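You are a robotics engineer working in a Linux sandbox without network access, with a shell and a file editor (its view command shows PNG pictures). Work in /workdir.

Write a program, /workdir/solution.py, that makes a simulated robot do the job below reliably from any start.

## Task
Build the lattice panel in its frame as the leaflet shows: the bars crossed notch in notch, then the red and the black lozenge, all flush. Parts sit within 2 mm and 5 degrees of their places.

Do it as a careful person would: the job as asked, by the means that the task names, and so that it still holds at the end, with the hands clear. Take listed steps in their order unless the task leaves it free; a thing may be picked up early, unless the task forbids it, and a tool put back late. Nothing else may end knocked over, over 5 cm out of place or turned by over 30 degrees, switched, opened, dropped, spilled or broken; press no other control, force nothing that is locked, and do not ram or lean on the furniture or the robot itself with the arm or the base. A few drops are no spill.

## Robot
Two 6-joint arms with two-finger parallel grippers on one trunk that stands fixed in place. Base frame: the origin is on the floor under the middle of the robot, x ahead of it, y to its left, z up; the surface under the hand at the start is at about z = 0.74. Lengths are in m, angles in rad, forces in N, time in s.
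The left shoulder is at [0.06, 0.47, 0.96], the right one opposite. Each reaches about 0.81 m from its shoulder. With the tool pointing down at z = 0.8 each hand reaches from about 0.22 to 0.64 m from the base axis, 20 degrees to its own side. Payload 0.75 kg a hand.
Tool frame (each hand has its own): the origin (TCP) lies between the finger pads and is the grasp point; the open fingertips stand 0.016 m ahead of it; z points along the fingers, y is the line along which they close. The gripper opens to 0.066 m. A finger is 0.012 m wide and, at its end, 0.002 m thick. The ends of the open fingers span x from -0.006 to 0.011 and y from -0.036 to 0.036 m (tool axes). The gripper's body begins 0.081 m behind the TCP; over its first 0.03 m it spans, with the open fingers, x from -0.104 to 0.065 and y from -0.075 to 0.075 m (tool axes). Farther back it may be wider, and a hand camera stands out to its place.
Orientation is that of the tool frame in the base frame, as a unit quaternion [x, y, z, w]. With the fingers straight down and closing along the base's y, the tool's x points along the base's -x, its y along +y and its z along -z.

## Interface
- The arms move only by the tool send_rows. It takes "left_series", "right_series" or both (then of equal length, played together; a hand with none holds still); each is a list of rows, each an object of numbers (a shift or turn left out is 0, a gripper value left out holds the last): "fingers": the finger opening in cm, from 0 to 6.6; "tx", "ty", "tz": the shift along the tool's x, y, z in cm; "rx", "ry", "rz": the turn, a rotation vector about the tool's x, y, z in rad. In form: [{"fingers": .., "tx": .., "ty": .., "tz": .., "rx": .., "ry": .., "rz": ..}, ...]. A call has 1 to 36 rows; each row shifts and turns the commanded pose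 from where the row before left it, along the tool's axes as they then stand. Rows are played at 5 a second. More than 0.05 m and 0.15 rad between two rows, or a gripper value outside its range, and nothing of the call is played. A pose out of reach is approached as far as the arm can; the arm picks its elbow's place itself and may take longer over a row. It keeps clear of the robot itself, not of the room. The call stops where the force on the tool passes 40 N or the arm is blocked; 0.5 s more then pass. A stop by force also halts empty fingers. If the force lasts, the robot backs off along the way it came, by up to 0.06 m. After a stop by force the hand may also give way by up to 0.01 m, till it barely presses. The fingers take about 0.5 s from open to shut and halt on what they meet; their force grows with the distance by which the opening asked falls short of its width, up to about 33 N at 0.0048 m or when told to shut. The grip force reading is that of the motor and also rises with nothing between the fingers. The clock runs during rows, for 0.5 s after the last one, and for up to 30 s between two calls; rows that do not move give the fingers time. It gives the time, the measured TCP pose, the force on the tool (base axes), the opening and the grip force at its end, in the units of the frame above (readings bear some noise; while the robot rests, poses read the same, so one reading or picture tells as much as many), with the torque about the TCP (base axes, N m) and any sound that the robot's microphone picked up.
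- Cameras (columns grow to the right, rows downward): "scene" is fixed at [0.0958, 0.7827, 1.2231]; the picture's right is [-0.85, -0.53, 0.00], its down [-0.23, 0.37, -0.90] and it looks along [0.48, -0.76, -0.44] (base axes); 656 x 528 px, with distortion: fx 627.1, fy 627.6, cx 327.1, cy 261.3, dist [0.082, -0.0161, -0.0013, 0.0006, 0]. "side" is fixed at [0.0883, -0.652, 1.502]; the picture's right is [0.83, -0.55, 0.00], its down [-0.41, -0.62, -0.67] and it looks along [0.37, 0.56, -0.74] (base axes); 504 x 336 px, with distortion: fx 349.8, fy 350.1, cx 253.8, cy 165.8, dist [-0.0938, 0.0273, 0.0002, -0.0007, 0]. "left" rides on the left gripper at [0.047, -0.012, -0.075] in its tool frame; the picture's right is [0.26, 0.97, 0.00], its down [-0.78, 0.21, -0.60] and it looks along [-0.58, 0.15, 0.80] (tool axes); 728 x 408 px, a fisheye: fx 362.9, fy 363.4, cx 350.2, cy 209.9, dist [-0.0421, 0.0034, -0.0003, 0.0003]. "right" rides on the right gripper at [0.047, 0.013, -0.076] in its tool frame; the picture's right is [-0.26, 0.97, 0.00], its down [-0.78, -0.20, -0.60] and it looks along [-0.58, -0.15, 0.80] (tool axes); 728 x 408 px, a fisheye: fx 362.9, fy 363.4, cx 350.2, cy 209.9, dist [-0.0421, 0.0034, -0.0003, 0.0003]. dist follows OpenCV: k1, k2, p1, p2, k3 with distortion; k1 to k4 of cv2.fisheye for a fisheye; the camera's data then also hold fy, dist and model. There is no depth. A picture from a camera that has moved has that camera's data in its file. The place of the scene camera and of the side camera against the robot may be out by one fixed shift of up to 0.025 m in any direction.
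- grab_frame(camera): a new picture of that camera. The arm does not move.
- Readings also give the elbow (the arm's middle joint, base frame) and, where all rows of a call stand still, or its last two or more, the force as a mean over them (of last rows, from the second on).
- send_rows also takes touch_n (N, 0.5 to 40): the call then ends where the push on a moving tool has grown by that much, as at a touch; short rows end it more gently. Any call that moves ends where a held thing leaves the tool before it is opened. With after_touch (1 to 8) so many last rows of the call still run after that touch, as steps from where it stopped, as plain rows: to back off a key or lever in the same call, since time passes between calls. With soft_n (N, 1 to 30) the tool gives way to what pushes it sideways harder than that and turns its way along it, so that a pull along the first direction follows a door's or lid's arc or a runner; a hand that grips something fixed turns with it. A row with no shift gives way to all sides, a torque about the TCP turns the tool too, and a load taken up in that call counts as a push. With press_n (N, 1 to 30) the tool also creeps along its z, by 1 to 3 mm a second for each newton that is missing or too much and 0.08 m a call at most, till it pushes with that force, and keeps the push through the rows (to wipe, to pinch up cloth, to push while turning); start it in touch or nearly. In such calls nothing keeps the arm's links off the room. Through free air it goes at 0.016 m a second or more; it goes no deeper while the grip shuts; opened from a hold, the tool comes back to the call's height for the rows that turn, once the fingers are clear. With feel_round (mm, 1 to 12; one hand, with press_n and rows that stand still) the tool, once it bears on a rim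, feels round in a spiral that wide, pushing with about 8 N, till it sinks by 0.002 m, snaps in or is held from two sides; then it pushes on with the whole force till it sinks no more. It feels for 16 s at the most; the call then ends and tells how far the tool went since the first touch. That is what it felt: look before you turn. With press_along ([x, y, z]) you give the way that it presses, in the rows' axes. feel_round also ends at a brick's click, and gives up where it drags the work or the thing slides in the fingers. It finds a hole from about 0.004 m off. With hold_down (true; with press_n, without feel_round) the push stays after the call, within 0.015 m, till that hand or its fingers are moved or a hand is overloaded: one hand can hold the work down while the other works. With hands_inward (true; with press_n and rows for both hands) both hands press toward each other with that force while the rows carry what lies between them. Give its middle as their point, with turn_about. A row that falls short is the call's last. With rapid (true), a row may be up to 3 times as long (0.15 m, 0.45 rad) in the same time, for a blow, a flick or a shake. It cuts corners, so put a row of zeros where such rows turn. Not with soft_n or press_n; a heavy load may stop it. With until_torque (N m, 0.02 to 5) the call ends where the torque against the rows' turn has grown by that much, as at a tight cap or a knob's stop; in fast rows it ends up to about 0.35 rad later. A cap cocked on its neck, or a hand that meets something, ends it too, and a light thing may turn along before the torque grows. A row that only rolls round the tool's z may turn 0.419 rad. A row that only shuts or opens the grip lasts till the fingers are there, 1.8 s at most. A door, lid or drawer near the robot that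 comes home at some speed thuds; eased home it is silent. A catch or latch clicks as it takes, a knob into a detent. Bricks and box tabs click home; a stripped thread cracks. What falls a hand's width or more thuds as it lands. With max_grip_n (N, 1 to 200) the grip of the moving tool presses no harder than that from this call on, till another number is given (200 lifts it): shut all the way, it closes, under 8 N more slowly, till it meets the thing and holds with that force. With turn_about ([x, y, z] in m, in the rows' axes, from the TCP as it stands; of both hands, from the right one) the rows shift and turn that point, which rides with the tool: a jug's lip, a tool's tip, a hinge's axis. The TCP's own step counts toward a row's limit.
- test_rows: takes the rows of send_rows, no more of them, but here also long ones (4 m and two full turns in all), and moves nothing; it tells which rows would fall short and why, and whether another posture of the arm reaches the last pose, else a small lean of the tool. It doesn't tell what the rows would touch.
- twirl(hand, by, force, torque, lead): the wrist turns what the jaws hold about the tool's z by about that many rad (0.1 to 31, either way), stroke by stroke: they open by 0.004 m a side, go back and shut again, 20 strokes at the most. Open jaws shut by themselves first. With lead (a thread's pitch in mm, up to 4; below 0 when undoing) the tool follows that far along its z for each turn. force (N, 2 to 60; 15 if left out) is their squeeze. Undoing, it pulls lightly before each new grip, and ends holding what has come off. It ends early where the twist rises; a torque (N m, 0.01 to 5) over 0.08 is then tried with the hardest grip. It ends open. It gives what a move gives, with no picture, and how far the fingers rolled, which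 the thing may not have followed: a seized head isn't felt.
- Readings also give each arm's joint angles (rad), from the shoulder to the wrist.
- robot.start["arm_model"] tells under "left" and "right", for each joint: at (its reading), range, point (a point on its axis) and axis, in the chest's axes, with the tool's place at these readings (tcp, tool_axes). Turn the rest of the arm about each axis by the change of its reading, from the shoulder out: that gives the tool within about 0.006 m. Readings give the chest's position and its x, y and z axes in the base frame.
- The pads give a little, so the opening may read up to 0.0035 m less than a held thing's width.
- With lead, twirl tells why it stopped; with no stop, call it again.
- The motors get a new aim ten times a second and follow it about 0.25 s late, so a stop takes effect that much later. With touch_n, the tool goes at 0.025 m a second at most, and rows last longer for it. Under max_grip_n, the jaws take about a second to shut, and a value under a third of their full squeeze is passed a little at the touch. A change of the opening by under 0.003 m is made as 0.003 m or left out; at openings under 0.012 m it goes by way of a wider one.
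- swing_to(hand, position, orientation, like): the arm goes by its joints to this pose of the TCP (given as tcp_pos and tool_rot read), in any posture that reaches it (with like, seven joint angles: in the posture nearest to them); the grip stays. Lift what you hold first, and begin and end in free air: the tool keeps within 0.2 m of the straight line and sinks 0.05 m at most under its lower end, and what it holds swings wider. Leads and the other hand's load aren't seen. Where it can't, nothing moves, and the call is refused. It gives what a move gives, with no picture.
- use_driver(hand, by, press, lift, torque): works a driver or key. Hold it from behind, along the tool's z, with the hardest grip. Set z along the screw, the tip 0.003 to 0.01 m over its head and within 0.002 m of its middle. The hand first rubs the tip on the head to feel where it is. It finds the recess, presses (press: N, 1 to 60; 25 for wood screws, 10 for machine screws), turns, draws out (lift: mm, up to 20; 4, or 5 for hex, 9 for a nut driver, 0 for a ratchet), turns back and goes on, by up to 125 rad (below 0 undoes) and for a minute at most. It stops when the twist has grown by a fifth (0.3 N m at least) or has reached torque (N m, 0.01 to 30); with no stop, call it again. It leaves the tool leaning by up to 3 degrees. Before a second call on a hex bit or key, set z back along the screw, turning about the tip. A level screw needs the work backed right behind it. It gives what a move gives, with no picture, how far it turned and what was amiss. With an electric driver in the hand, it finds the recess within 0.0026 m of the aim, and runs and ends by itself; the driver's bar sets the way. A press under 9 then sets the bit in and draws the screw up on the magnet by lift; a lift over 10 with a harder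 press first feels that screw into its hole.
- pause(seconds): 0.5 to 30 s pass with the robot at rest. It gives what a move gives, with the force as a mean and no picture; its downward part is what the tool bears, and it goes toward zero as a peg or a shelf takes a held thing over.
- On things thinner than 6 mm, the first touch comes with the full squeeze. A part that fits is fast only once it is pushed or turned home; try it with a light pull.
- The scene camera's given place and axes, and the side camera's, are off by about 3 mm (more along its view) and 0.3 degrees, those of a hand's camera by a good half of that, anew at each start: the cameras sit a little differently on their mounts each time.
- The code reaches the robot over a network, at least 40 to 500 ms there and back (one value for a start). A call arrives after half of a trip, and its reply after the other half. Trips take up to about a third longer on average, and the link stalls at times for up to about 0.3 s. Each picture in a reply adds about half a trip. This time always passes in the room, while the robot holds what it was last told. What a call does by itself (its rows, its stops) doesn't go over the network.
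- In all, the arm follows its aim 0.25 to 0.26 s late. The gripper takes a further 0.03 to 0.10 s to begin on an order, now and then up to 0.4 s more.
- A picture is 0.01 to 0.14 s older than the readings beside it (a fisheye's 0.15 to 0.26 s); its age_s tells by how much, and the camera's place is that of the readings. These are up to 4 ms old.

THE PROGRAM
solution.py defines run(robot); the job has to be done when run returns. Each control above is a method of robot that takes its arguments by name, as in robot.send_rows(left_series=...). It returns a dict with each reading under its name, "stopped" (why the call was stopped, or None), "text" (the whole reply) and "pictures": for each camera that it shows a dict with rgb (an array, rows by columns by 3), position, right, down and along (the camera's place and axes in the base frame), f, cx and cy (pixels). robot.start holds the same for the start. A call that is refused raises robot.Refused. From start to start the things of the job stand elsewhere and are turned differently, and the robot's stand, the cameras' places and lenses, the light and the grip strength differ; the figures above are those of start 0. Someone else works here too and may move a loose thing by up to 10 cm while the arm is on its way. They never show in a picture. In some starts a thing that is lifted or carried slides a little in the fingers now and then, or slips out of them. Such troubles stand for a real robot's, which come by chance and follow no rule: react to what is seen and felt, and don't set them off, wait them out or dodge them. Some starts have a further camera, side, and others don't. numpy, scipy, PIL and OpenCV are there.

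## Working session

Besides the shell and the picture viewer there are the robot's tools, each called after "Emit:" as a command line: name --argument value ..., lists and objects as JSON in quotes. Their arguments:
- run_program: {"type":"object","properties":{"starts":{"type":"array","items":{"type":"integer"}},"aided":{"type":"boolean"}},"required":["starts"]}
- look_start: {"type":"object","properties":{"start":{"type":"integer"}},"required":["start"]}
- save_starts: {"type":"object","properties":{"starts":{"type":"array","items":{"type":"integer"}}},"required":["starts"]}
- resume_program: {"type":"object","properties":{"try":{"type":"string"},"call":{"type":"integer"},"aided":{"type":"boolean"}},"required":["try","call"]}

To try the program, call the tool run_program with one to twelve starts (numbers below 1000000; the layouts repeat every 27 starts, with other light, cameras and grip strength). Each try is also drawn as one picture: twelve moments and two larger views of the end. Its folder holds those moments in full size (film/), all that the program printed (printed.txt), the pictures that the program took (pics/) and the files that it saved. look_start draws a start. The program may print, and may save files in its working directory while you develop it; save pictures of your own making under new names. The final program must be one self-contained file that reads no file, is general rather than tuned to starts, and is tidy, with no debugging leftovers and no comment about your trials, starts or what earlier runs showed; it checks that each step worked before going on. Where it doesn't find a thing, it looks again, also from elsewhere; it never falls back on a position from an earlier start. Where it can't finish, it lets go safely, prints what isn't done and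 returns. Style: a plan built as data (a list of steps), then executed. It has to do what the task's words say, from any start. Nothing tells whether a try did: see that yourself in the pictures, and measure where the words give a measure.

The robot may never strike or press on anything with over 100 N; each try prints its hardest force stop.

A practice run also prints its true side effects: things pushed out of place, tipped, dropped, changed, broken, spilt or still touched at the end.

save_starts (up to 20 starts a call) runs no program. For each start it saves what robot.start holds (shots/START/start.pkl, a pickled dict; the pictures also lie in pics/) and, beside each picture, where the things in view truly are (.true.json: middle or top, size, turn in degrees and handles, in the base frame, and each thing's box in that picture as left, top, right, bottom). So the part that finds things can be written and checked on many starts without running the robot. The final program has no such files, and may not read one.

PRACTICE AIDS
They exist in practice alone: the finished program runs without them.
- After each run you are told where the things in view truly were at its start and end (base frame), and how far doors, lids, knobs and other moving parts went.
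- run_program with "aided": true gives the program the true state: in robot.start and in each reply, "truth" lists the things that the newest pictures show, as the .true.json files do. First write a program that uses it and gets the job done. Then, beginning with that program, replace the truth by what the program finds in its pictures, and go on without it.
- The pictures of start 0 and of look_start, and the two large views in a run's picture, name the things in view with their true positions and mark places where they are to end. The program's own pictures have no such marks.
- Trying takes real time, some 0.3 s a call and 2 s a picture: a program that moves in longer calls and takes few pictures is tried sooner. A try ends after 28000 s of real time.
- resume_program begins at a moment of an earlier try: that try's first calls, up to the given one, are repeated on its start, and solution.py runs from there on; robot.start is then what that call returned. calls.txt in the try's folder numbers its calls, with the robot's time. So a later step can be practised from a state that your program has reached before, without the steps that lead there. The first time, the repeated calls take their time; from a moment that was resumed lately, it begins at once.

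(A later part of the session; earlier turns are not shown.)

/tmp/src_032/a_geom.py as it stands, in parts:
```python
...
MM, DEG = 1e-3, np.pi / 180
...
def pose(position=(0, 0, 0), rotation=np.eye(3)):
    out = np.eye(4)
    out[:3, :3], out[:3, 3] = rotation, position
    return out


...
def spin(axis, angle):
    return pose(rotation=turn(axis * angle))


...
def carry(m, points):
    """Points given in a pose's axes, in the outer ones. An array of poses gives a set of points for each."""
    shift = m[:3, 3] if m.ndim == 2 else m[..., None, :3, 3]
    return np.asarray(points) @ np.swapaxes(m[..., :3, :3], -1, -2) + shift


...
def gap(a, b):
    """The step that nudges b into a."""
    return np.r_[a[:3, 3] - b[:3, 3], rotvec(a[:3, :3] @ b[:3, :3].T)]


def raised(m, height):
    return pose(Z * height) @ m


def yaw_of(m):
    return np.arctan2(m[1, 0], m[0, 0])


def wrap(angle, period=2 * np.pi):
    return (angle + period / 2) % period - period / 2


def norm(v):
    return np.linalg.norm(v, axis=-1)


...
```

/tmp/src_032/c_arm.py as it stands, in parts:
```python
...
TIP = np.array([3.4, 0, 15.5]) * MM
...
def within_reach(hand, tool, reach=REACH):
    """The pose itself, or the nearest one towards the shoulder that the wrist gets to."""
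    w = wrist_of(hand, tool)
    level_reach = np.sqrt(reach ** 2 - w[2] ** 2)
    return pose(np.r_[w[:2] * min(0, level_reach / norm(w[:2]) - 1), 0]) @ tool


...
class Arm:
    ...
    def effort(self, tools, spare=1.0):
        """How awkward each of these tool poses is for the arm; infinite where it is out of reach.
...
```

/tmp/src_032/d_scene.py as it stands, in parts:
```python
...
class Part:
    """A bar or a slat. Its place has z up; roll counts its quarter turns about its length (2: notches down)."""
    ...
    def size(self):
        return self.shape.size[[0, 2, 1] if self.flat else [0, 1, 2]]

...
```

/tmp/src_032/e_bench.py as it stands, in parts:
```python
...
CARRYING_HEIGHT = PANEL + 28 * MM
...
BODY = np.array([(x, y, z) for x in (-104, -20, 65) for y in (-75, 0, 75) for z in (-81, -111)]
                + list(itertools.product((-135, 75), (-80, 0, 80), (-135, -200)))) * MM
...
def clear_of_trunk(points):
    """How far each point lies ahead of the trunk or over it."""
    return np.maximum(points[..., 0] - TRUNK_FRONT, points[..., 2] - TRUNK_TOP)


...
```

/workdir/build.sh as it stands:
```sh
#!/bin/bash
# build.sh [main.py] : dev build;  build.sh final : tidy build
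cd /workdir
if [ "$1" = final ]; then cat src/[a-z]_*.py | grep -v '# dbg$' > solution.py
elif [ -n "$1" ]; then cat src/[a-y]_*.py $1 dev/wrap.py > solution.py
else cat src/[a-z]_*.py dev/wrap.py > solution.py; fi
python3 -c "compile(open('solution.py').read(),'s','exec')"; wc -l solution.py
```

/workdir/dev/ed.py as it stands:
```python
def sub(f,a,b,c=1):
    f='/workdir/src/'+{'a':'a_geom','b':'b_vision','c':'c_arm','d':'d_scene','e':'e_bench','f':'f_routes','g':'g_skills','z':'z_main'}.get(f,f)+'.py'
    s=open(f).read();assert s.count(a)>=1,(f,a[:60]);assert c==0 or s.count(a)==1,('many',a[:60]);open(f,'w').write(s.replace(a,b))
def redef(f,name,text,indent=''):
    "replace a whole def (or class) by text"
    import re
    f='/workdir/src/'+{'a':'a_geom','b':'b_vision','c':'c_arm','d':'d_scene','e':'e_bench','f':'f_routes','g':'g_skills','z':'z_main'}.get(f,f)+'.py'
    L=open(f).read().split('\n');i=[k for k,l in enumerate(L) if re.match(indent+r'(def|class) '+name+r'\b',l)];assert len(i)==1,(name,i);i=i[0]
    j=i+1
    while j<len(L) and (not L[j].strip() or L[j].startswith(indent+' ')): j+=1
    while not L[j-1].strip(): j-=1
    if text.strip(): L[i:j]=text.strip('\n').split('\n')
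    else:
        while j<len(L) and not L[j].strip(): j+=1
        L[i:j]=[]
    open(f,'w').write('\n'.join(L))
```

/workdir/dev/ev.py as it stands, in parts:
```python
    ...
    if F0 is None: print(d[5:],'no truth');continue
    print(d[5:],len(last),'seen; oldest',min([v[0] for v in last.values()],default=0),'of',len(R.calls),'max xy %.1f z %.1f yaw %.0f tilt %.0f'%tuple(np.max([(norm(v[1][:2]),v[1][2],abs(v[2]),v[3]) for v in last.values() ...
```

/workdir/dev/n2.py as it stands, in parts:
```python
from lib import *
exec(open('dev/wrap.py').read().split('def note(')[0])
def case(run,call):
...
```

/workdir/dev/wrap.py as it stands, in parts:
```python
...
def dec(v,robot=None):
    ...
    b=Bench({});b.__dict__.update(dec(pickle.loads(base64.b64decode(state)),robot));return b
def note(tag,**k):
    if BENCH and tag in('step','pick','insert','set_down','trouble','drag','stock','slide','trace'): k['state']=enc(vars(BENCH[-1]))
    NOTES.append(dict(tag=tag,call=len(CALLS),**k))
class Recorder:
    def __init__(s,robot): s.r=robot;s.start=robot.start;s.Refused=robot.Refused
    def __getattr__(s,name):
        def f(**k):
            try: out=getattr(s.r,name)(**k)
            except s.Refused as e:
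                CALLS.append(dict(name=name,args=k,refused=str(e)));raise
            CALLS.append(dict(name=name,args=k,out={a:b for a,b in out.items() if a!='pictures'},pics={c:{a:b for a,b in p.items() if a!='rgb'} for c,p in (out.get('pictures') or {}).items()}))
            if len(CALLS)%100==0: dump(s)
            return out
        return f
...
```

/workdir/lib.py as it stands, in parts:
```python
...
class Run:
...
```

View /workdir/v/a.png

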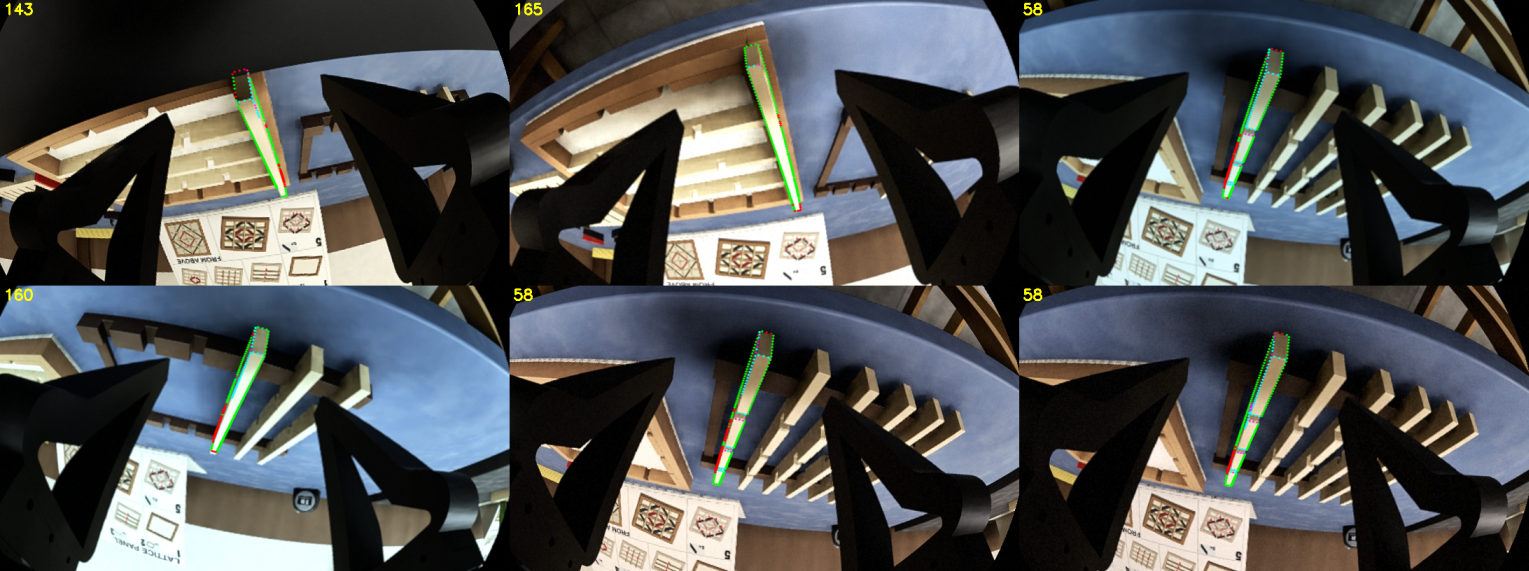

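```bash
cd /workdir && cat > dev/e.py <<'EOF'
from ed import *
redef('g','viewing_pose','''
def viewing_pose(part, grip):
    """Where the camera sees all of a part that is to be taken with this grip; steeper where the trunk is in the way."""
    tools = []
    for angle in np.arange(0, 31, 5) * DEG:
        steeper = grip @ pose(TIP) @ spin(Y, angle) @ pose(-TIP)
        behind = part.size[0] / 2 - carry(steeper, TIP) @ steeper[:3, 0]
        tool = part.place @ steeper @ pose((behind - 15 * MM, 0, -0.045 - 0.17 * part.size[0]))
        tools.append(raised(tool, max(0.0, CARRYING_HEIGHT - carry(tool, TIP)[2])))
    return max(tools, key=lambda tool: min(0.0, clear_of_trunk(carry(tool, BODY)).min()))
''')
EOF
cd dev && python3 e.py && cd .. && cat > dev/tmp.py <<'EOF'
from ev import *
exec(open('dev/wrap.py').read().split('class Recorder')[0].replace('def note(','def _note('))
def old(part, grip):
    behind = part.size[0] / 2 - carry(grip, TIP) @ grip[:3, 0]
    tool = part.place @ grip @ pose((behind - 15 * MM, 0, -0.045 - 0.17 * part.size[0]))
    return raised(tool, max(0.0, CARRYING_HEIGHT - carry(tool, TIP)[2]))
N=0
for d in sorted(glob.glob('runs/03[012]_*')+glob.glob('runs/029_*')):
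    R=Run(os.path.basename(d))
    for n in R.notes:
        if n['tag']=='pick':
            N+=1
            part=Part(n['kind'],n['place']);a,b=old(part,n['grip']),viewing_pose(part,n['grip'])
            if norm(gap(a,b))>1e-6:
                arm=dec(n['state'])['arms'][n['hand']];w=within_reach(arm.hand,b)
                lean=lambda t:np.degrees(np.arctan2(t[0,2],-t[2,2]))
                print(d[5:],n['call'],n['kind'],n['hand'],(n['place'][:3,3]*1000).round(),'yaw %.0f'%(yaw_of(a)/DEG),'lean %.0f->%.0f'%(lean(a),lean(b)),'clear %.0f->%.0f'%tuple(clear_of_trunk(carry(t,BODY)).min()*1000 for t in (a,w)),'pulled %.0f'%(norm(gap(w,b)[:3])*1000),'eff',arm.effort(np.array([within_reach(arm.hand,a),w]),0),'eye',(carry(w,arm.model.mount[:3,3])*1000).round())
print(N)
EOF
./r dev/tmp.py | tail -60
```

```text
029_start137 140 bar right [380.  84. 774.] yaw -178 lean 30->15 clear -41->2 pulled 0 eff [0.07 0.04] eye [190.  89. 905.]
029_start158 162 bar right [371.  60. 774.] yaw -178 lean 20->10 clear -16->7 pulled 0 eff [0.05 0.03] eye [196.  66. 918.]
030_start169 55 bar left [386. 194. 756.] yaw 170 lean 25->10 clear -32->8 pulled 0 eff [0.3  0.01] eye [209. 212. 903.]
030_start169 116 bar left [403. 294. 757.] yaw 170 lean 35->15 clear -55->7 pulled 0 eff [1.42 0.29] eye [214. 315. 889.]
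030_start169 157 bar left [403. 299. 756.] yaw 170 lean 35->15 clear -55->6 pulled 0 eff [1.49 0.32] eye [215. 321. 889.]
030_start169 237 bar right [343.  -0. 775.] yaw -130 lean 11->4 clear -18->6 pulled 0 eff [0. 0.] eye [ 226. -113.  937.]
030_start189 254 bar right [418.  56. 768.] yaw -179 lean 25->20 clear -14->6 pulled 0 eff [0.06 0.05] eye [216.  71. 891.]
031_start204 273 bar left [411. -40. 750.] yaw 180 lean 20->15 clear -3->12 pulled 0 eff [0.05 0.04] eye [225. -50. 880.]
031_start223 55 bar left [386. 194. 756.] yaw 170 lean 25->10 clear -32->8 pulled 0 eff [0.31 0.01] eye [210. 213. 902.]
031_start226 317 red right [327. -19. 763.] yaw 146 lean 17->13 clear -9->2 pulled 0 eff [0.21 0.18] eye [248. -26. 911.]
032_start245 142 bar right [370.  89. 774.] yaw -178 lean 30->10 clear -50->6 pulled 0 eff [0.08 0.36] eye [194.  96. 920.]
032_start245 145 bar right [391.  89. 774.] yaw -178 lean 35->15 clear -55->8 pulled 0 eff [0.09 0.26] eye [203.  96. 906.]
032_start245 147 bar right [380.  88. 774.] yaw -178 lean 30->15 clear -41->3 pulled 0 eff [0.07 0.11] eye [191.  93. 905.]
032_start245 149 bar right [371.  89. 774.] yaw -178 lean 30->10 clear -49->6 pulled 0 eff [0.08 0.33] eye [195.  95. 920.]
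032_start245 151 bar right [386.  89. 774.] yaw -178 lean 35->15 clear -56->4 pulled 0 eff [0.09 0.18] eye [198.  95. 905.]
032_start247 43 bar left [421. 209. 756.] yaw -176 lean 35->20 clear -32->3 pulled 0 eff [0.35 0.08] eye [226. 184. 870.]
032_start250 55 bar left [387. 194. 756.] yaw 171 lean 25->10 clear -32->9 pulled 0 eff [0.31 0.01] eye [211. 211. 901.]
032_start254 263 black left [ 362. -159.  749.] yaw 125 lean 22->18 clear -3->13 pulled 0 eff [0.02 0.  ] eye [283. -63. 849.]
1251
```

```bash
cd /workdir && cat > dev/tmp.py <<'EOF'
from ev import *
from collections import Counter
C=Counter();W={}
for d in sorted(glob.glob('runs/03[12]_*')):
    R=Run(os.path.basename(d));ctx=''
    for n in R.notes:
        if n['tag']=='follow':
            c=clear_of_trunk(carry(n['tool'],BODY)).min()*1000
            if c<-3:
                nxt=[k['tag'] for k in R.notes if k['call']>=n['call'] and k['tag']!='follow'][:1]
                key=(ctx,tuple(nxt));C[key]+=1
                if c<W.get(key,(0,))[0]: W[key]=(round(c),d[5:],n['call'],n['hand'],(n['tool'][:3,3]*1000).round())
        else: ctx=n['tag']
for k,v in C.items(): print(k,v,W[k])
EOF
./r dev/tmp.py; ./build.sh
```

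```text
('pick', ('options',)) 9 (-56, '032_start245', 152, 'right', array([245.,  85., 807.]))
2189 solution.py
```

Emit:
run_program --starts '[255,256,257,258,259,260,261,262,263,264,265,266]' --aided true

```text
start 255: the program ran to its end; ended at 1079 s after 547 calls; force stops 0; side effects: none; picture: runs/033_start255/film.png
truly, at the start (base frame, m): lattice frame middle [0.517, 0.066, 0.752], turned -90.0 degrees; notched lattice bar middle [0.488, 0.417, 0.756], turned -4.0 degrees; notched lattice bar middle [0.485, 0.383, 0.756], turned -4.0 degrees; notched lattice bar middle [0.483, 0.35, 0.756], turned -4.0 degrees; notched lattice bar middle [0.48, 0.316, 0.756], turned -4.0 degrees; notched lattice bar middle [0.478, 0.282, 0.756], turned -4.0 degrees; notched lattice bar middle [0.543, 0.513, 0.75], turned 175.0 degrees; red lacquered slat middle [0.626, -0.118, 0.749], turned 178.0 degrees; red lacquered slat middle [0.366, -0.365, 0.749], turned -6.0 degrees; red lacquered slat middle [0.496, -0.474, 0.749], turned -58.0 degrees; red lacquered slat middle [0.512, -0.335, 0.755], turned 0.0 degrees; black lacquered slat middle [0.424, -0.426, 0.749], turned -125.0 degrees; black lacquered slat middle [0.738, -0.313, 0.749], turned -31.0 degrees; black lacquered slat middle [0.595, -0.263, 0.749], turned -94.0 degrees; black lacquered slat middle [0.408, -0.335, 0.755], turned 0.0 degrees; black lacquered slat middle [0.3, -0.059, 0.749], turned -104.0 degrees
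truly, at the end (base frame, m): 
fit black slat 8: a black slat is not where it was
The panel is built.
real 1813 cpu 74 calls 547

start 256: the program ran to its end; ended at 783 s after 442 calls; force stops 0; side effects: none; picture: runs/033_start256/film.png
truly, at the start (base frame, m): 
truly, at the end (base frame, m): 
The panel is built.
real 1430 cpu 54 calls 442

start 257: the program ran to its end; ended at 963 s after 534 calls; force stops 0; side effects: none; picture: runs/033_start257/film.png
truly, at the start (base frame, m): lattice frame middle [0.498, -0.007, 0.752], turned -94.0 degrees; notched lattice bar middle [0.491, 0.379, 0.756], turned 9.0 degrees; notched lattice bar middle [0.496, 0.346, 0.756], turned 9.0 degrees; notched lattice bar middle [0.502, 0.312, 0.756], turned 9.0 degrees; notched lattice bar middle [0.507, 0.278, 0.756], turned 9.0 degrees; notched lattice bar middle [0.512, 0.245, 0.756], turned 9.0 degrees; notched lattice bar middle [0.518, 0.211, 0.756], turned 9.0 degrees; red lacquered slat middle [0.408, -0.249, 0.755], turned 0.0 degrees; red lacquered slat middle [0.417, -0.171, 0.749], turned -179.0 degrees; red lacquered slat middle [0.674, -0.191, 0.749], turned -159.0 degrees; red lacquered slat middle [0.355, -0.467, 0.749], turned -55.0 degrees; black lacquered slat middle [0.52, -0.482, 0.749], turned -109.0 degrees; black lacquered slat middle [0.292, -0.373, 0.749], turned -53.0 degrees; black lacquered slat middle [0.592, -0.198, 0.743], turned -113.0 degrees; black lacquered slat middle [0.422, -0.47, 0.749], turned -44.0 degrees; black lacquered slat middle [0.66, -0.277, 0.749], turned 46.0 degrees
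truly, at the end (base frame, m): 
The panel is built.
real 1685 cpu 59 calls 534

start 258: the program ran to its end; ended at 815 s after 451 calls; force stops 0; side effects: none; picture: runs/033_start258/film.png
truly, at the start (base frame, m): 
truly, at the end (base frame, m): 
The panel is built.
real 1428 cpu 56 calls 451

start 259: the program ran to its end; ended at 1020 s after 485 calls; force stops 0; side effects: none; picture: runs/033_start259/film.png
truly, at the start (base frame, m): 
truly, at the end (base frame, m): 
The panel is built.
real 1717 cpu 59 calls 485

start 260: the program ran to its end; ended at 879 s after 480 calls; force stops 0; side effects: none; picture: runs/033_start260/film.png
truly, at the start (base frame, m): lattice frame middle [0.518, 0.061, 0.752], turned -93.0 degrees; notched lattice bar middle [0.46, 0.415, 0.756], turned 0.0 degrees; notched lattice bar middle [0.46, 0.381, 0.756], turned 0.0 degrees; notched lattice bar middle [0.46, 0.347, 0.756], turned 0.0 degrees; notched lattice bar middle [0.46, 0.313, 0.756], turned 0.0 degrees; notched lattice bar middle [0.46, 0.279, 0.756], turned 0.0 degrees; notched lattice bar middle [0.466, 0.489, 0.75], turned -176.0 degrees; red lacquered slat middle [0.467, -0.426, 0.749], turned -38.0 degrees; red lacquered slat middle [0.408, -0.301, 0.755], turned 0.0 degrees; red lacquered slat middle [0.604, -0.139, 0.749], turned -54.0 degrees; red lacquered slat middle [0.608, -0.25, 0.749], turned 109.0 degrees; black lacquered slat middle [0.288, 0.065, 0.749], turned -106.0 degrees; black lacquered slat middle [0.314, -0.216, 0.749], turned 143.0 degrees; black lacquered slat middle [0.408, -0.267, 0.755], turned 0.0 degrees; black lacquered slat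 middle [0.624, -0.34, 0.749], turned -120.0 degrees; black lacquered slat middle [0.426, -0.118, 0.749], turned -10.0 degrees
truly, at the end (base frame, m): lattice frame middle [0.496, 0.067, 0.752], turned -91.0 degrees; notched lattice bar middle [0.496, 0.067, 0.754], turned -1.0 degrees; notched lattice bar middle [0.495, 0.009, 0.754], turned -1.0 degrees; notched lattice bar middle [0.496, 0.125, 0.754], turned -1.0 degrees; notched lattice bar middle [0.554, 0.066, 0.754], turned -91.0 degrees; notched lattice bar middle [0.438, 0.068, 0.754], turned -91.0 degrees; notched lattice bar middle [0.496, 0.067, 0.754], turned 89.0 degrees; red lacquered slat middle [0.525, 0.096, 0.753], turned -46.0 degrees; red lacquered slat middle [0.466, 0.039, 0.753], turned -45.0 degrees; red lacquered slat middle [0.467, 0.096, 0.753], turned 44.0 degrees; red lacquered slat middle [0.524, 0.037, 0.753], turned 44.0 degrees; black lacquered slat middle [0.583, 0.095, 0.753], turned -46.0 degrees; black lacquered slat middle [0.526, 0.153, 0.753], turned -46.0 degrees; black lacquered slat middle [0.467, 0.154, 0.753], turned -136.0 degrees; black lacquered slat middle [0.408, 0.039, 0.753], turned 135.0 degrees; black lacquered slat middle [0.582, 0.037, 0.753], turned 44.0 degrees
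The panel is built.
real 1508 cpu 61 calls 480

start 261: the program ran to its end; ended at 952 s after 536 calls; force stops 0; side effects: none; picture: runs/033_start261/film.png
truly, at the start (base frame, m): 
truly, at the end (base frame, m): lattice frame middle [0.499, 0.065, 0.752], turned -3.0 degrees; notched lattice bar middle [0.496, 0.007, 0.754], turned -3.0 degrees; notched lattice bar middle [0.502, 0.123, 0.754], turned -3.0 degrees; notched lattice bar middle [0.499, 0.065, 0.754], turned -3.0 degrees; notched lattice bar middle [0.441, 0.068, 0.754], turned -93.0 degrees; notched lattice bar middle [0.499, 0.065, 0.754], turned -93.0 degrees; notched lattice bar middle [0.557, 0.062, 0.754], turned -93.0 degrees; red lacquered slat middle [0.468, 0.037, 0.753], turned 132.0 degrees; red lacquered slat middle [0.529, 0.092, 0.753], turned 132.0 degrees; red lacquered slat middle [0.526, 0.034, 0.753], turned 42.0 degrees; red lacquered slat middle [0.471, 0.095, 0.753], turned -138.0 degrees; black lacquered slat middle [0.474, 0.154, 0.753], turned 42.0 degrees; black lacquered slat middle [0.41, 0.04, 0.753], turned -48.0 degrees; black lacquered slat middle [0.532, 0.15, 0.753], turned 132.0 degrees; black lacquered slat middle [0.465, -0.021, 0.753], turned -48.0 degrees; black lacquered slat middle [0.587, 0.089, 0.753], turned -48.0 degrees
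fit black slat 1: a black slat is not where it was
The panel is built.
real 1627 cpu 76 calls 536

start 262: the program ran to its end; ended at 901 s after 478 calls; force stops 0; side effects: none; picture: runs/033_start262/film.png
truly, at the start (base frame, m): lattice frame middle [0.497, 0.047, 0.752], turned 5.0 degrees; notched lattice bar middle [0.495, 0.42, 0.756], turned 1.0 degrees; notched lattice bar middle [0.495, 0.386, 0.756], turned 1.0 degrees; notched lattice bar middle [0.496, 0.352, 0.756], turned 1.0 degrees; notched lattice bar middle [0.533, 0.522, 0.75], turned -154.0 degrees; notched lattice bar middle [0.497, 0.284, 0.756], turned 1.0 degrees; notched lattice bar middle [0.498, 0.25, 0.756], turned 1.0 degrees; red lacquered slat middle [0.341, -0.218, 0.749], turned 58.0 degrees; red lacquered slat middle [0.697, -0.19, 0.749], turned 13.0 degrees; red lacquered slat middle [0.562, -0.233, 0.755], turned 0.0 degrees; red lacquered slat middle [0.472, -0.441, 0.749], turned 122.0 degrees; black lacquered slat middle [0.486, -0.12, 0.743], turned 179.0 degrees; black lacquered slat middle [0.355, -0.288, 0.749], turned -151.0 degrees; black lacquered slat middle [0.741, -0.348, 0.749], turned 146.0 degrees; black lacquered slat middle [0.36, -0.376, 0.749], turned -111.0 degrees; black lacquered slat middle [0.562, -0.165, 0.755], turned 0.0 degrees
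truly, at the end (base frame, m): 
The panel is built.
real 1614 cpu 60 calls 478

start 263: the program ran to its end; ended at 1037 s after 539 calls; force stops 0; side effects: none; picture: runs/033_start263/film.png
truly, at the start (base frame, m): lattice frame middle [0.472, 0.095, 0.752], turned -91.0 degrees; notched lattice bar middle [0.509, 0.489, 0.756], turned -20.0 degrees; notched lattice bar middle [0.498, 0.457, 0.756], turned -20.0 degrees; notched lattice bar middle [0.486, 0.425, 0.756], turned -20.0 degrees; notched lattice bar middle [0.475, 0.393, 0.756], turned -20.0 degrees; notched lattice bar middle [0.463, 0.361, 0.756], turned -20.0 degrees; notched lattice bar middle [0.451, 0.329, 0.756], turned -20.0 degrees; red lacquered slat middle [0.408, -0.149, 0.755], turned 0.0 degrees; red lacquered slat middle [0.491, -0.07, 0.743], turned 170.0 degrees; red lacquered slat middle [0.667, -0.199, 0.749], turned -104.0 degrees; red lacquered slat middle [0.286, -0.297, 0.749], turned -67.0 degrees; black lacquered slat middle [0.307, -0.177, 0.749], turned -109.0 degrees; black lacquered slat middle [0.528, -0.352, 0.749], turned -27.0 degrees; black lacquered slat middle [0.308, -0.017, 0.749], turned -76.0 degrees; black lacquered slat middle [0.625, -0.09, 0.749], turned 66.0 degrees; black lacquered slat middle [0.512, -0.115, 0.755], turned 0.0 degrees
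truly, at the end (base frame, m): lattice frame middle [0.458, 0.089, 0.752], turned -91.0 degrees; notched lattice bar middle [0.459, 0.147, 0.754], turned -1.0 degrees; notched lattice bar middle [0.458, 0.089, 0.754], turned -1.0 degrees; notched lattice bar middle [0.457, 0.031, 0.754], turned -1.0 degrees; notched lattice bar middle [0.4, 0.09, 0.754], turned -91.0 degrees; notched lattice bar middle [0.458, 0.089, 0.754], turned -91.0 degrees; notched lattice bar middle [0.516, 0.087, 0.754], turned -91.0 degrees; red lacquered slat middle [0.428, 0.061, 0.753], turned -46.0 degrees; red lacquered slat middle [0.43, 0.118, 0.753], turned -136.0 degrees; red lacquered slat middle [0.486, 0.059, 0.753], turned -136.0 degrees; red lacquered slat middle [0.488, 0.117, 0.753], turned -46.0 degrees; black lacquered slat middle [0.489, 0.175, 0.753], turned 134.0 degrees; black lacquered slat middle [0.427, 0.002, 0.753], turned -47.0 degrees; black lacquered slat middle [0.546, 0.116, 0.753], turned -46.0 degrees; black lacquered slat middle [0.371, 0.12, 0.753], turned -136.0 degrees; black lacquered slat middle [0.431, 0.177, 0.753], turned -136.0 degrees
The panel is built.
real 1732 cpu 69 calls 539

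start 264: the program ran to its end; ended at 1195 s after 522 calls; force stops 0; side effects: none; picture: runs/033_start264/film.png
truly, at the start (base frame, m): lattice frame middle [0.503, -0.001, 0.752], turned -97.0 degrees; notched lattice bar middle [0.515, 0.402, 0.756], turned 16.0 degrees; notched lattice bar middle [0.525, 0.369, 0.756], turned 16.0 degrees; notched lattice bar middle [0.534, 0.337, 0.756], turned 16.0 degrees; notched lattice bar middle [0.544, 0.304, 0.756], turned 16.0 degrees; notched lattice bar middle [0.553, 0.271, 0.756], turned 16.0 degrees; notched lattice bar middle [0.563, 0.239, 0.756], turned 16.0 degrees; red lacquered slat middle [0.407, -0.182, 0.749], turned 178.0 degrees; red lacquered slat middle [0.667, -0.43, 0.749], turned 142.0 degrees; red lacquered slat middle [0.545, -0.485, 0.749], turned 23.0 degrees; red lacquered slat middle [0.618, -0.363, 0.749], turned 151.0 degrees; black lacquered slat middle [0.49, -0.171, 0.743], turned -171.0 degrees; black lacquered slat middle [0.653, -0.247, 0.749], turned 75.0 degrees; black lacquered slat middle [0.327, -0.315, 0.749], turned -113.0 degrees; black lacquered slat middle [0.32, -0.389, 0.749], turned -160.0 degrees; black lacquered slat middle [0.322, -0.146, 0.749], turned -103.0 degrees
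truly, at the end (base frame, m): 
fit black slat 8: a black slat is not where it was
The panel is built.
real 1869 cpu 76 calls 522

start 265: the program ran to its end; ended at 1178 s after 642 calls; force stops 0; side effects: none; picture: runs/033_start265/film.png
truly, at the start (base frame, m): lattice frame middle [0.468, 0.164, 0.752], turned -90.0 degrees; notched lattice bar middle [0.562, 0.527, 0.756], turned -3.0 degrees; notched lattice bar middle [0.56, 0.493, 0.756], turned -3.0 degrees; notched lattice bar middle [0.558, 0.459, 0.756], turned -3.0 degrees; notched lattice bar middle [0.556, 0.425, 0.756], turned -3.0 degrees; notched lattice bar middle [0.554, 0.391, 0.756], turned -3.0 degrees; notched lattice bar middle [0.552, 0.357, 0.756], turned -3.0 degrees; red lacquered slat middle [0.62, -0.069, 0.749], turned -115.0 degrees; red lacquered slat middle [0.37, -0.329, 0.749], turned 20.0 degrees; red lacquered slat middle [0.294, 0.043, 0.749], turned 65.0 degrees; red lacquered slat middle [0.316, -0.14, 0.749], turned -16.0 degrees; black lacquered slat middle [0.421, 0.0, 0.749], turned 169.0 degrees; black lacquered slat middle [0.318, -0.287, 0.749], turned 2.0 degrees; black lacquered slat middle [0.629, -0.322, 0.749], turned 56.0 degrees; black lacquered slat middle [0.443, -0.274, 0.743], turned 179.0 degrees; black lacquered slat middle [0.639, -0.183, 0.749], turned 111.0 degrees
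truly, at the end (base frame, m): 
fit black slat 8: a black slat is not where it was
The panel is built.
real 2014 cpu 84 calls 642

start 266: the program ran to its end; ended at 899 s after 455 calls; force stops 0; side effects: none; picture: runs/033_start266/film.png
truly, at the start (base frame, m): lattice frame middle [0.494, -0.064, 0.752], turned 92.0 degrees; notched lattice bar middle [0.478, 0.299, 0.756], turned -10.0 degrees; notched lattice bar middle [0.472, 0.266, 0.756], turned -10.0 degrees; notched lattice bar middle [0.467, 0.232, 0.756], turned -10.0 degrees; notched lattice bar middle [0.461, 0.199, 0.756], turned -10.0 degrees; notched lattice bar middle [0.455, 0.165, 0.756], turned -10.0 degrees; notched lattice bar middle [0.528, 0.451, 0.75], turned -9.0 degrees; red lacquered slat middle [0.408, -0.299, 0.755], turned 0.0 degrees; red lacquered slat middle [0.408, -0.401, 0.755], turned 0.0 degrees; red lacquered slat middle [0.568, -0.23, 0.749], turned 172.0 degrees; red lacquered slat middle [0.682, -0.501, 0.749], turned -149.0 degrees; black lacquered slat middle [0.633, -0.447, 0.749], turned -168.0 degrees; black lacquered slat middle [0.3, -0.33, 0.749], turned -53.0 degrees; black lacquered slat middle [0.351, -0.529, 0.749], turned -179.0 degrees; black lacquered slat middle [0.522, -0.501, 0.749], turned -23.0 degrees; black lacquered slat middle [0.705, -0.395, 0.749], turned 15.0 degrees
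truly, at the end (base frame, m): lattice frame middle [0.474, -0.071, 0.752], turned 88.0 degrees; notched lattice bar middle [0.472, -0.129, 0.754], turned -2.0 degrees; notched lattice bar middle [0.476, -0.013, 0.754], turned -2.0 degrees; notched lattice bar middle [0.474, -0.071, 0.754], turned -2.0 degrees; notched lattice bar middle [0.474, -0.071, 0.754], turned -92.0 degrees; notched lattice bar middle [0.532, -0.073, 0.754], turned -92.0 degrees; notched lattice bar middle [0.416, -0.069, 0.754], turned -92.0 degrees; red lacquered slat middle [0.502, -0.1, 0.753], turned 43.0 degrees; red lacquered slat middle [0.443, -0.099, 0.753], turned -47.0 degrees; red lacquered slat middle [0.446, -0.041, 0.753], turned -138.0 degrees; red lacquered slat middle [0.503, -0.043, 0.753], turned 133.0 degrees; black lacquered slat middle [0.56, -0.103, 0.753], turned -137.0 degrees; black lacquered slat middle [0.5, -0.158, 0.753], turned 43.0 degrees; black lacquered slat middle [0.386, -0.097, 0.753], turned 133.0 degrees; black lacquered slat middle [0.442, -0.157, 0.753], turned -47.0 degrees; black lacquered slat middle [0.562, -0.045, 0.753], turned 133.0 degrees
The panel is built.
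real 1511 cpu 56 calls 455
```

```bash
cd /workdir && cp -r src /tmp/src_033 && ./r dev/ev.py '033_*' && W=260 ./r dev/h1.py '033_*' | awk 'length>95 || /start/ || /!/' ; ./r dev/q8.py 033_start255 033_start261 033_start264 033_start265
```

```text
033_start255 15 seen; oldest 541 of 547 max xy 1.6 z -0.0 yaw 1 tilt 0 frame moved 16 mm 1 deg missing [10, 12, 16]
033_start256 15 seen; oldest 436 of 442 max xy 1.4 z -0.0 yaw 1 tilt 0 frame moved 2 mm 0 deg missing [14, 16, 17]
033_start257 15 seen; oldest 528 of 534 max xy 1.7 z -0.0 yaw 1 tilt 0 frame moved 24 mm -1 deg missing [12, 15, 16]
033_start258 15 seen; oldest 445 of 451 max xy 1.0 z -0.0 yaw 1 tilt 0 frame moved 96 mm 1 deg missing [13, 14, 17]
033_start259 15 seen; oldest 479 of 485 max xy 0.9 z -0.0 yaw 0 tilt 0 frame moved 83 mm -0 deg missing [10, 15, 16]
033_start260 15 seen; oldest 480 of 480 max xy 1.6 z -0.0 yaw 1 tilt 0 frame moved 23 mm 2 deg missing [12, 15, 17]
033_start261 15 seen; oldest 536 of 536 max xy 0.8 z -0.0 yaw 0 tilt 0 frame moved 94 mm 1 deg missing [14, 15, 17]
033_start262 15 seen; oldest 472 of 478 max xy 1.3 z 0.5 yaw 1 tilt 0 frame moved 11 mm -1 deg missing [10, 13, 16]
033_start263 15 seen; oldest 539 of 539 max xy 1.0 z -0.0 yaw 1 tilt 0 frame moved 15 mm -0 deg missing [13, 14, 15]
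033_start264 15 seen; oldest 516 of 522 max xy 1.3 z -0.0 yaw 1 tilt 0 frame moved 9 mm -2 deg missing [11, 12, 13]
033_start265 15 seen; oldest 636 of 642 max xy 1.4 z -0.0 yaw 0 tilt 0 frame moved 5 mm 0 deg missing [12, 14, 15]
033_start266 15 seen; oldest 455 of 455 max xy 1.0 z -0.0 yaw 1 tilt 0 frame moved 21 mm -4 deg missing [11, 16, 17]
033_start255 Pr-1/0 70 h94 D h92 DRAG 
  447: Pr6/35 84 h100(12,2|0) D h87 Pr-1/10 63R! !!466 a black slat is not where it was!! T76 
033_start256 
033_start257 DRAG 
  390: Pr-1/0 78 h88 I15 h88 25 19 23 18 24 18 25 18 I15 h88 25 17 23 17 10 s7 7 s7 s6 [73 0.4 17.0] PRESS-24.8 [71 0.3 0.8] 
033_start258 DRAG 
033_start259 Pr-1/0 68 h100 D h100 DRAG 
033_start260 Pr-1/5 67 h83 D h91 DRAG 
033_start261 Pr-1/0 71 h100 D h83 Pl-1/0 78 h97 D h97 DRAG 
  293: Pl-1/10 65R! !!295 a black slat is not where it was!! T68 
033_start262 DRAG 
033_start263 Pl1/0 55 h100 D h100 DRAG 
033_start264 DRAG 
  421: Pr18/10 40R! !!424 a black slat is not where it was!! T74 
033_start265 DRAG 
  527: 39R! !!530 a black slat is not where it was!! T75 
033_start266 DRAG 
033_start255 466 a black slat is not where it was | pick 464 right [ 649. -360.  750.] 46 tip [-1.  0. -5.] lean 10 twist 0 cost 0.1 open 30
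   loose [ 654.2 -363.7  743.5] 48 (0, 1) 0.63 truth [([0.639, -0.367, 0.749], 45.0, 0)]
    [] []
033_start261 295 a black slat is not where it was | pick 293 left [411. 240. 750.] -15 tip [-1. -0. -5.] lean 10 twist 0 cost 0.2 open 30
   loose [417.2 233.8 743.4] -15 (0, 1) 0.65 truth []
    [] []
033_start264 424 a black slat is not where it was | pick 421 right [ 488. -175.  744.] 9 tip [18.  -0.  -2.5] lean -10 twist 0 cost 10.7 open 26
   loose [ 492.4 -187.2  749.4] 8 (1, 0) 0.4 truth [([0.49, -0.171, 0.743], -171.0, 90)]
    [] []
033_start265 530 a black slat is not where it was | pick 508 left [394.  19. 750.] -1 tip [-1.  0. -5.] lean 0 twist 0 cost 0.0 open 30
```

View /workdir/v/a.png

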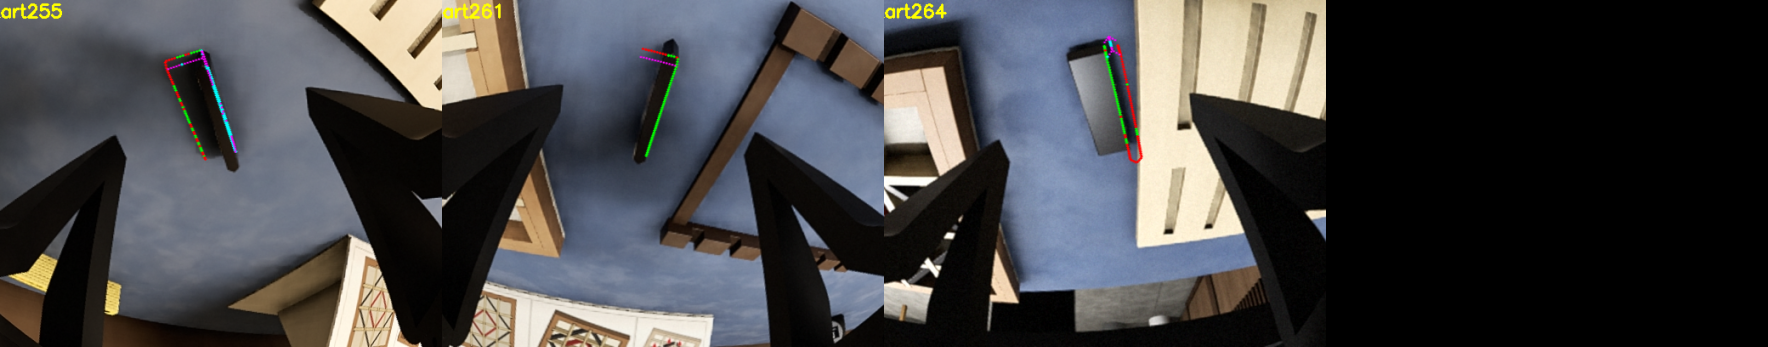

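```bash
cd /workdir && ls && wc -l src/* && cat build.sh && grep -n "def " src/g_skills.py
```

```text
build.sh
dev
lib.py
pics
r
runs
shots
solution.py
src
start0
tt.py
v
   138 src/a_geom.py
   525 src/b_vision.py
   164 src/c_arm.py
   198 src/d_scene.py
   169 src/e_bench.py
   332 src/f_routes.py
   426 src/g_skills.py
   189 src/z_main.py
  2141 total
#!/bin/bash
# build.sh [main.py] : dev build;  build.sh final : tidy build
cd /workdir
if [ "$1" = final ]; then cat src/[a-z]_*.py | grep -v '# dbg$' > solution.py
elif [ -n "$1" ]; then cat src/[a-y]_*.py $1 dev/wrap.py > solution.py
else cat src/[a-z]_*.py dev/wrap.py > solution.py; fi
python3 -c "compile(open('solution.py').read(),'s','exec')"; wc -l solution.py
11:def planar(place, shift, yaw):
15:def sight_frame(bench, view, held=None):
35:def squared(place):
43:def sight_held(arm, view, moves=SLIPS):
48:    def fit_after(along, sink, pitch):
65:def viewing_pose(part, grip):
76:def sight_loose(bench, view, part):
99:def views_round(bench, part, count):
110:def find_stray(bench, views, lost):
116:    def penalty(part):
138:def trace(bench, part):
149:def sight_slot(bench, slot):
174:def holds(arm):
178:def check_hold(arm):
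183:def close_on(arm, part):
191:def let_go(arm, play=8 * MM):
198:def pick(bench, take):
232:def hover(bench, arm, place):
239:def set_down(bench, arm, spots, costs):
265:def work_in(arm, seat):
267:    def at(height, aside=0.0):
270:    def offset():
274:    def sinks_to(goal, aside=0.0):
300:def insert(bench, arm, slot):
325:def press_on(bench, part, offset):
341:def see_home(bench, slot):
356:def hand_over(bench, giver):
384:def push_clear(bench, part):
401:def drag_frame(bench, shift):
```

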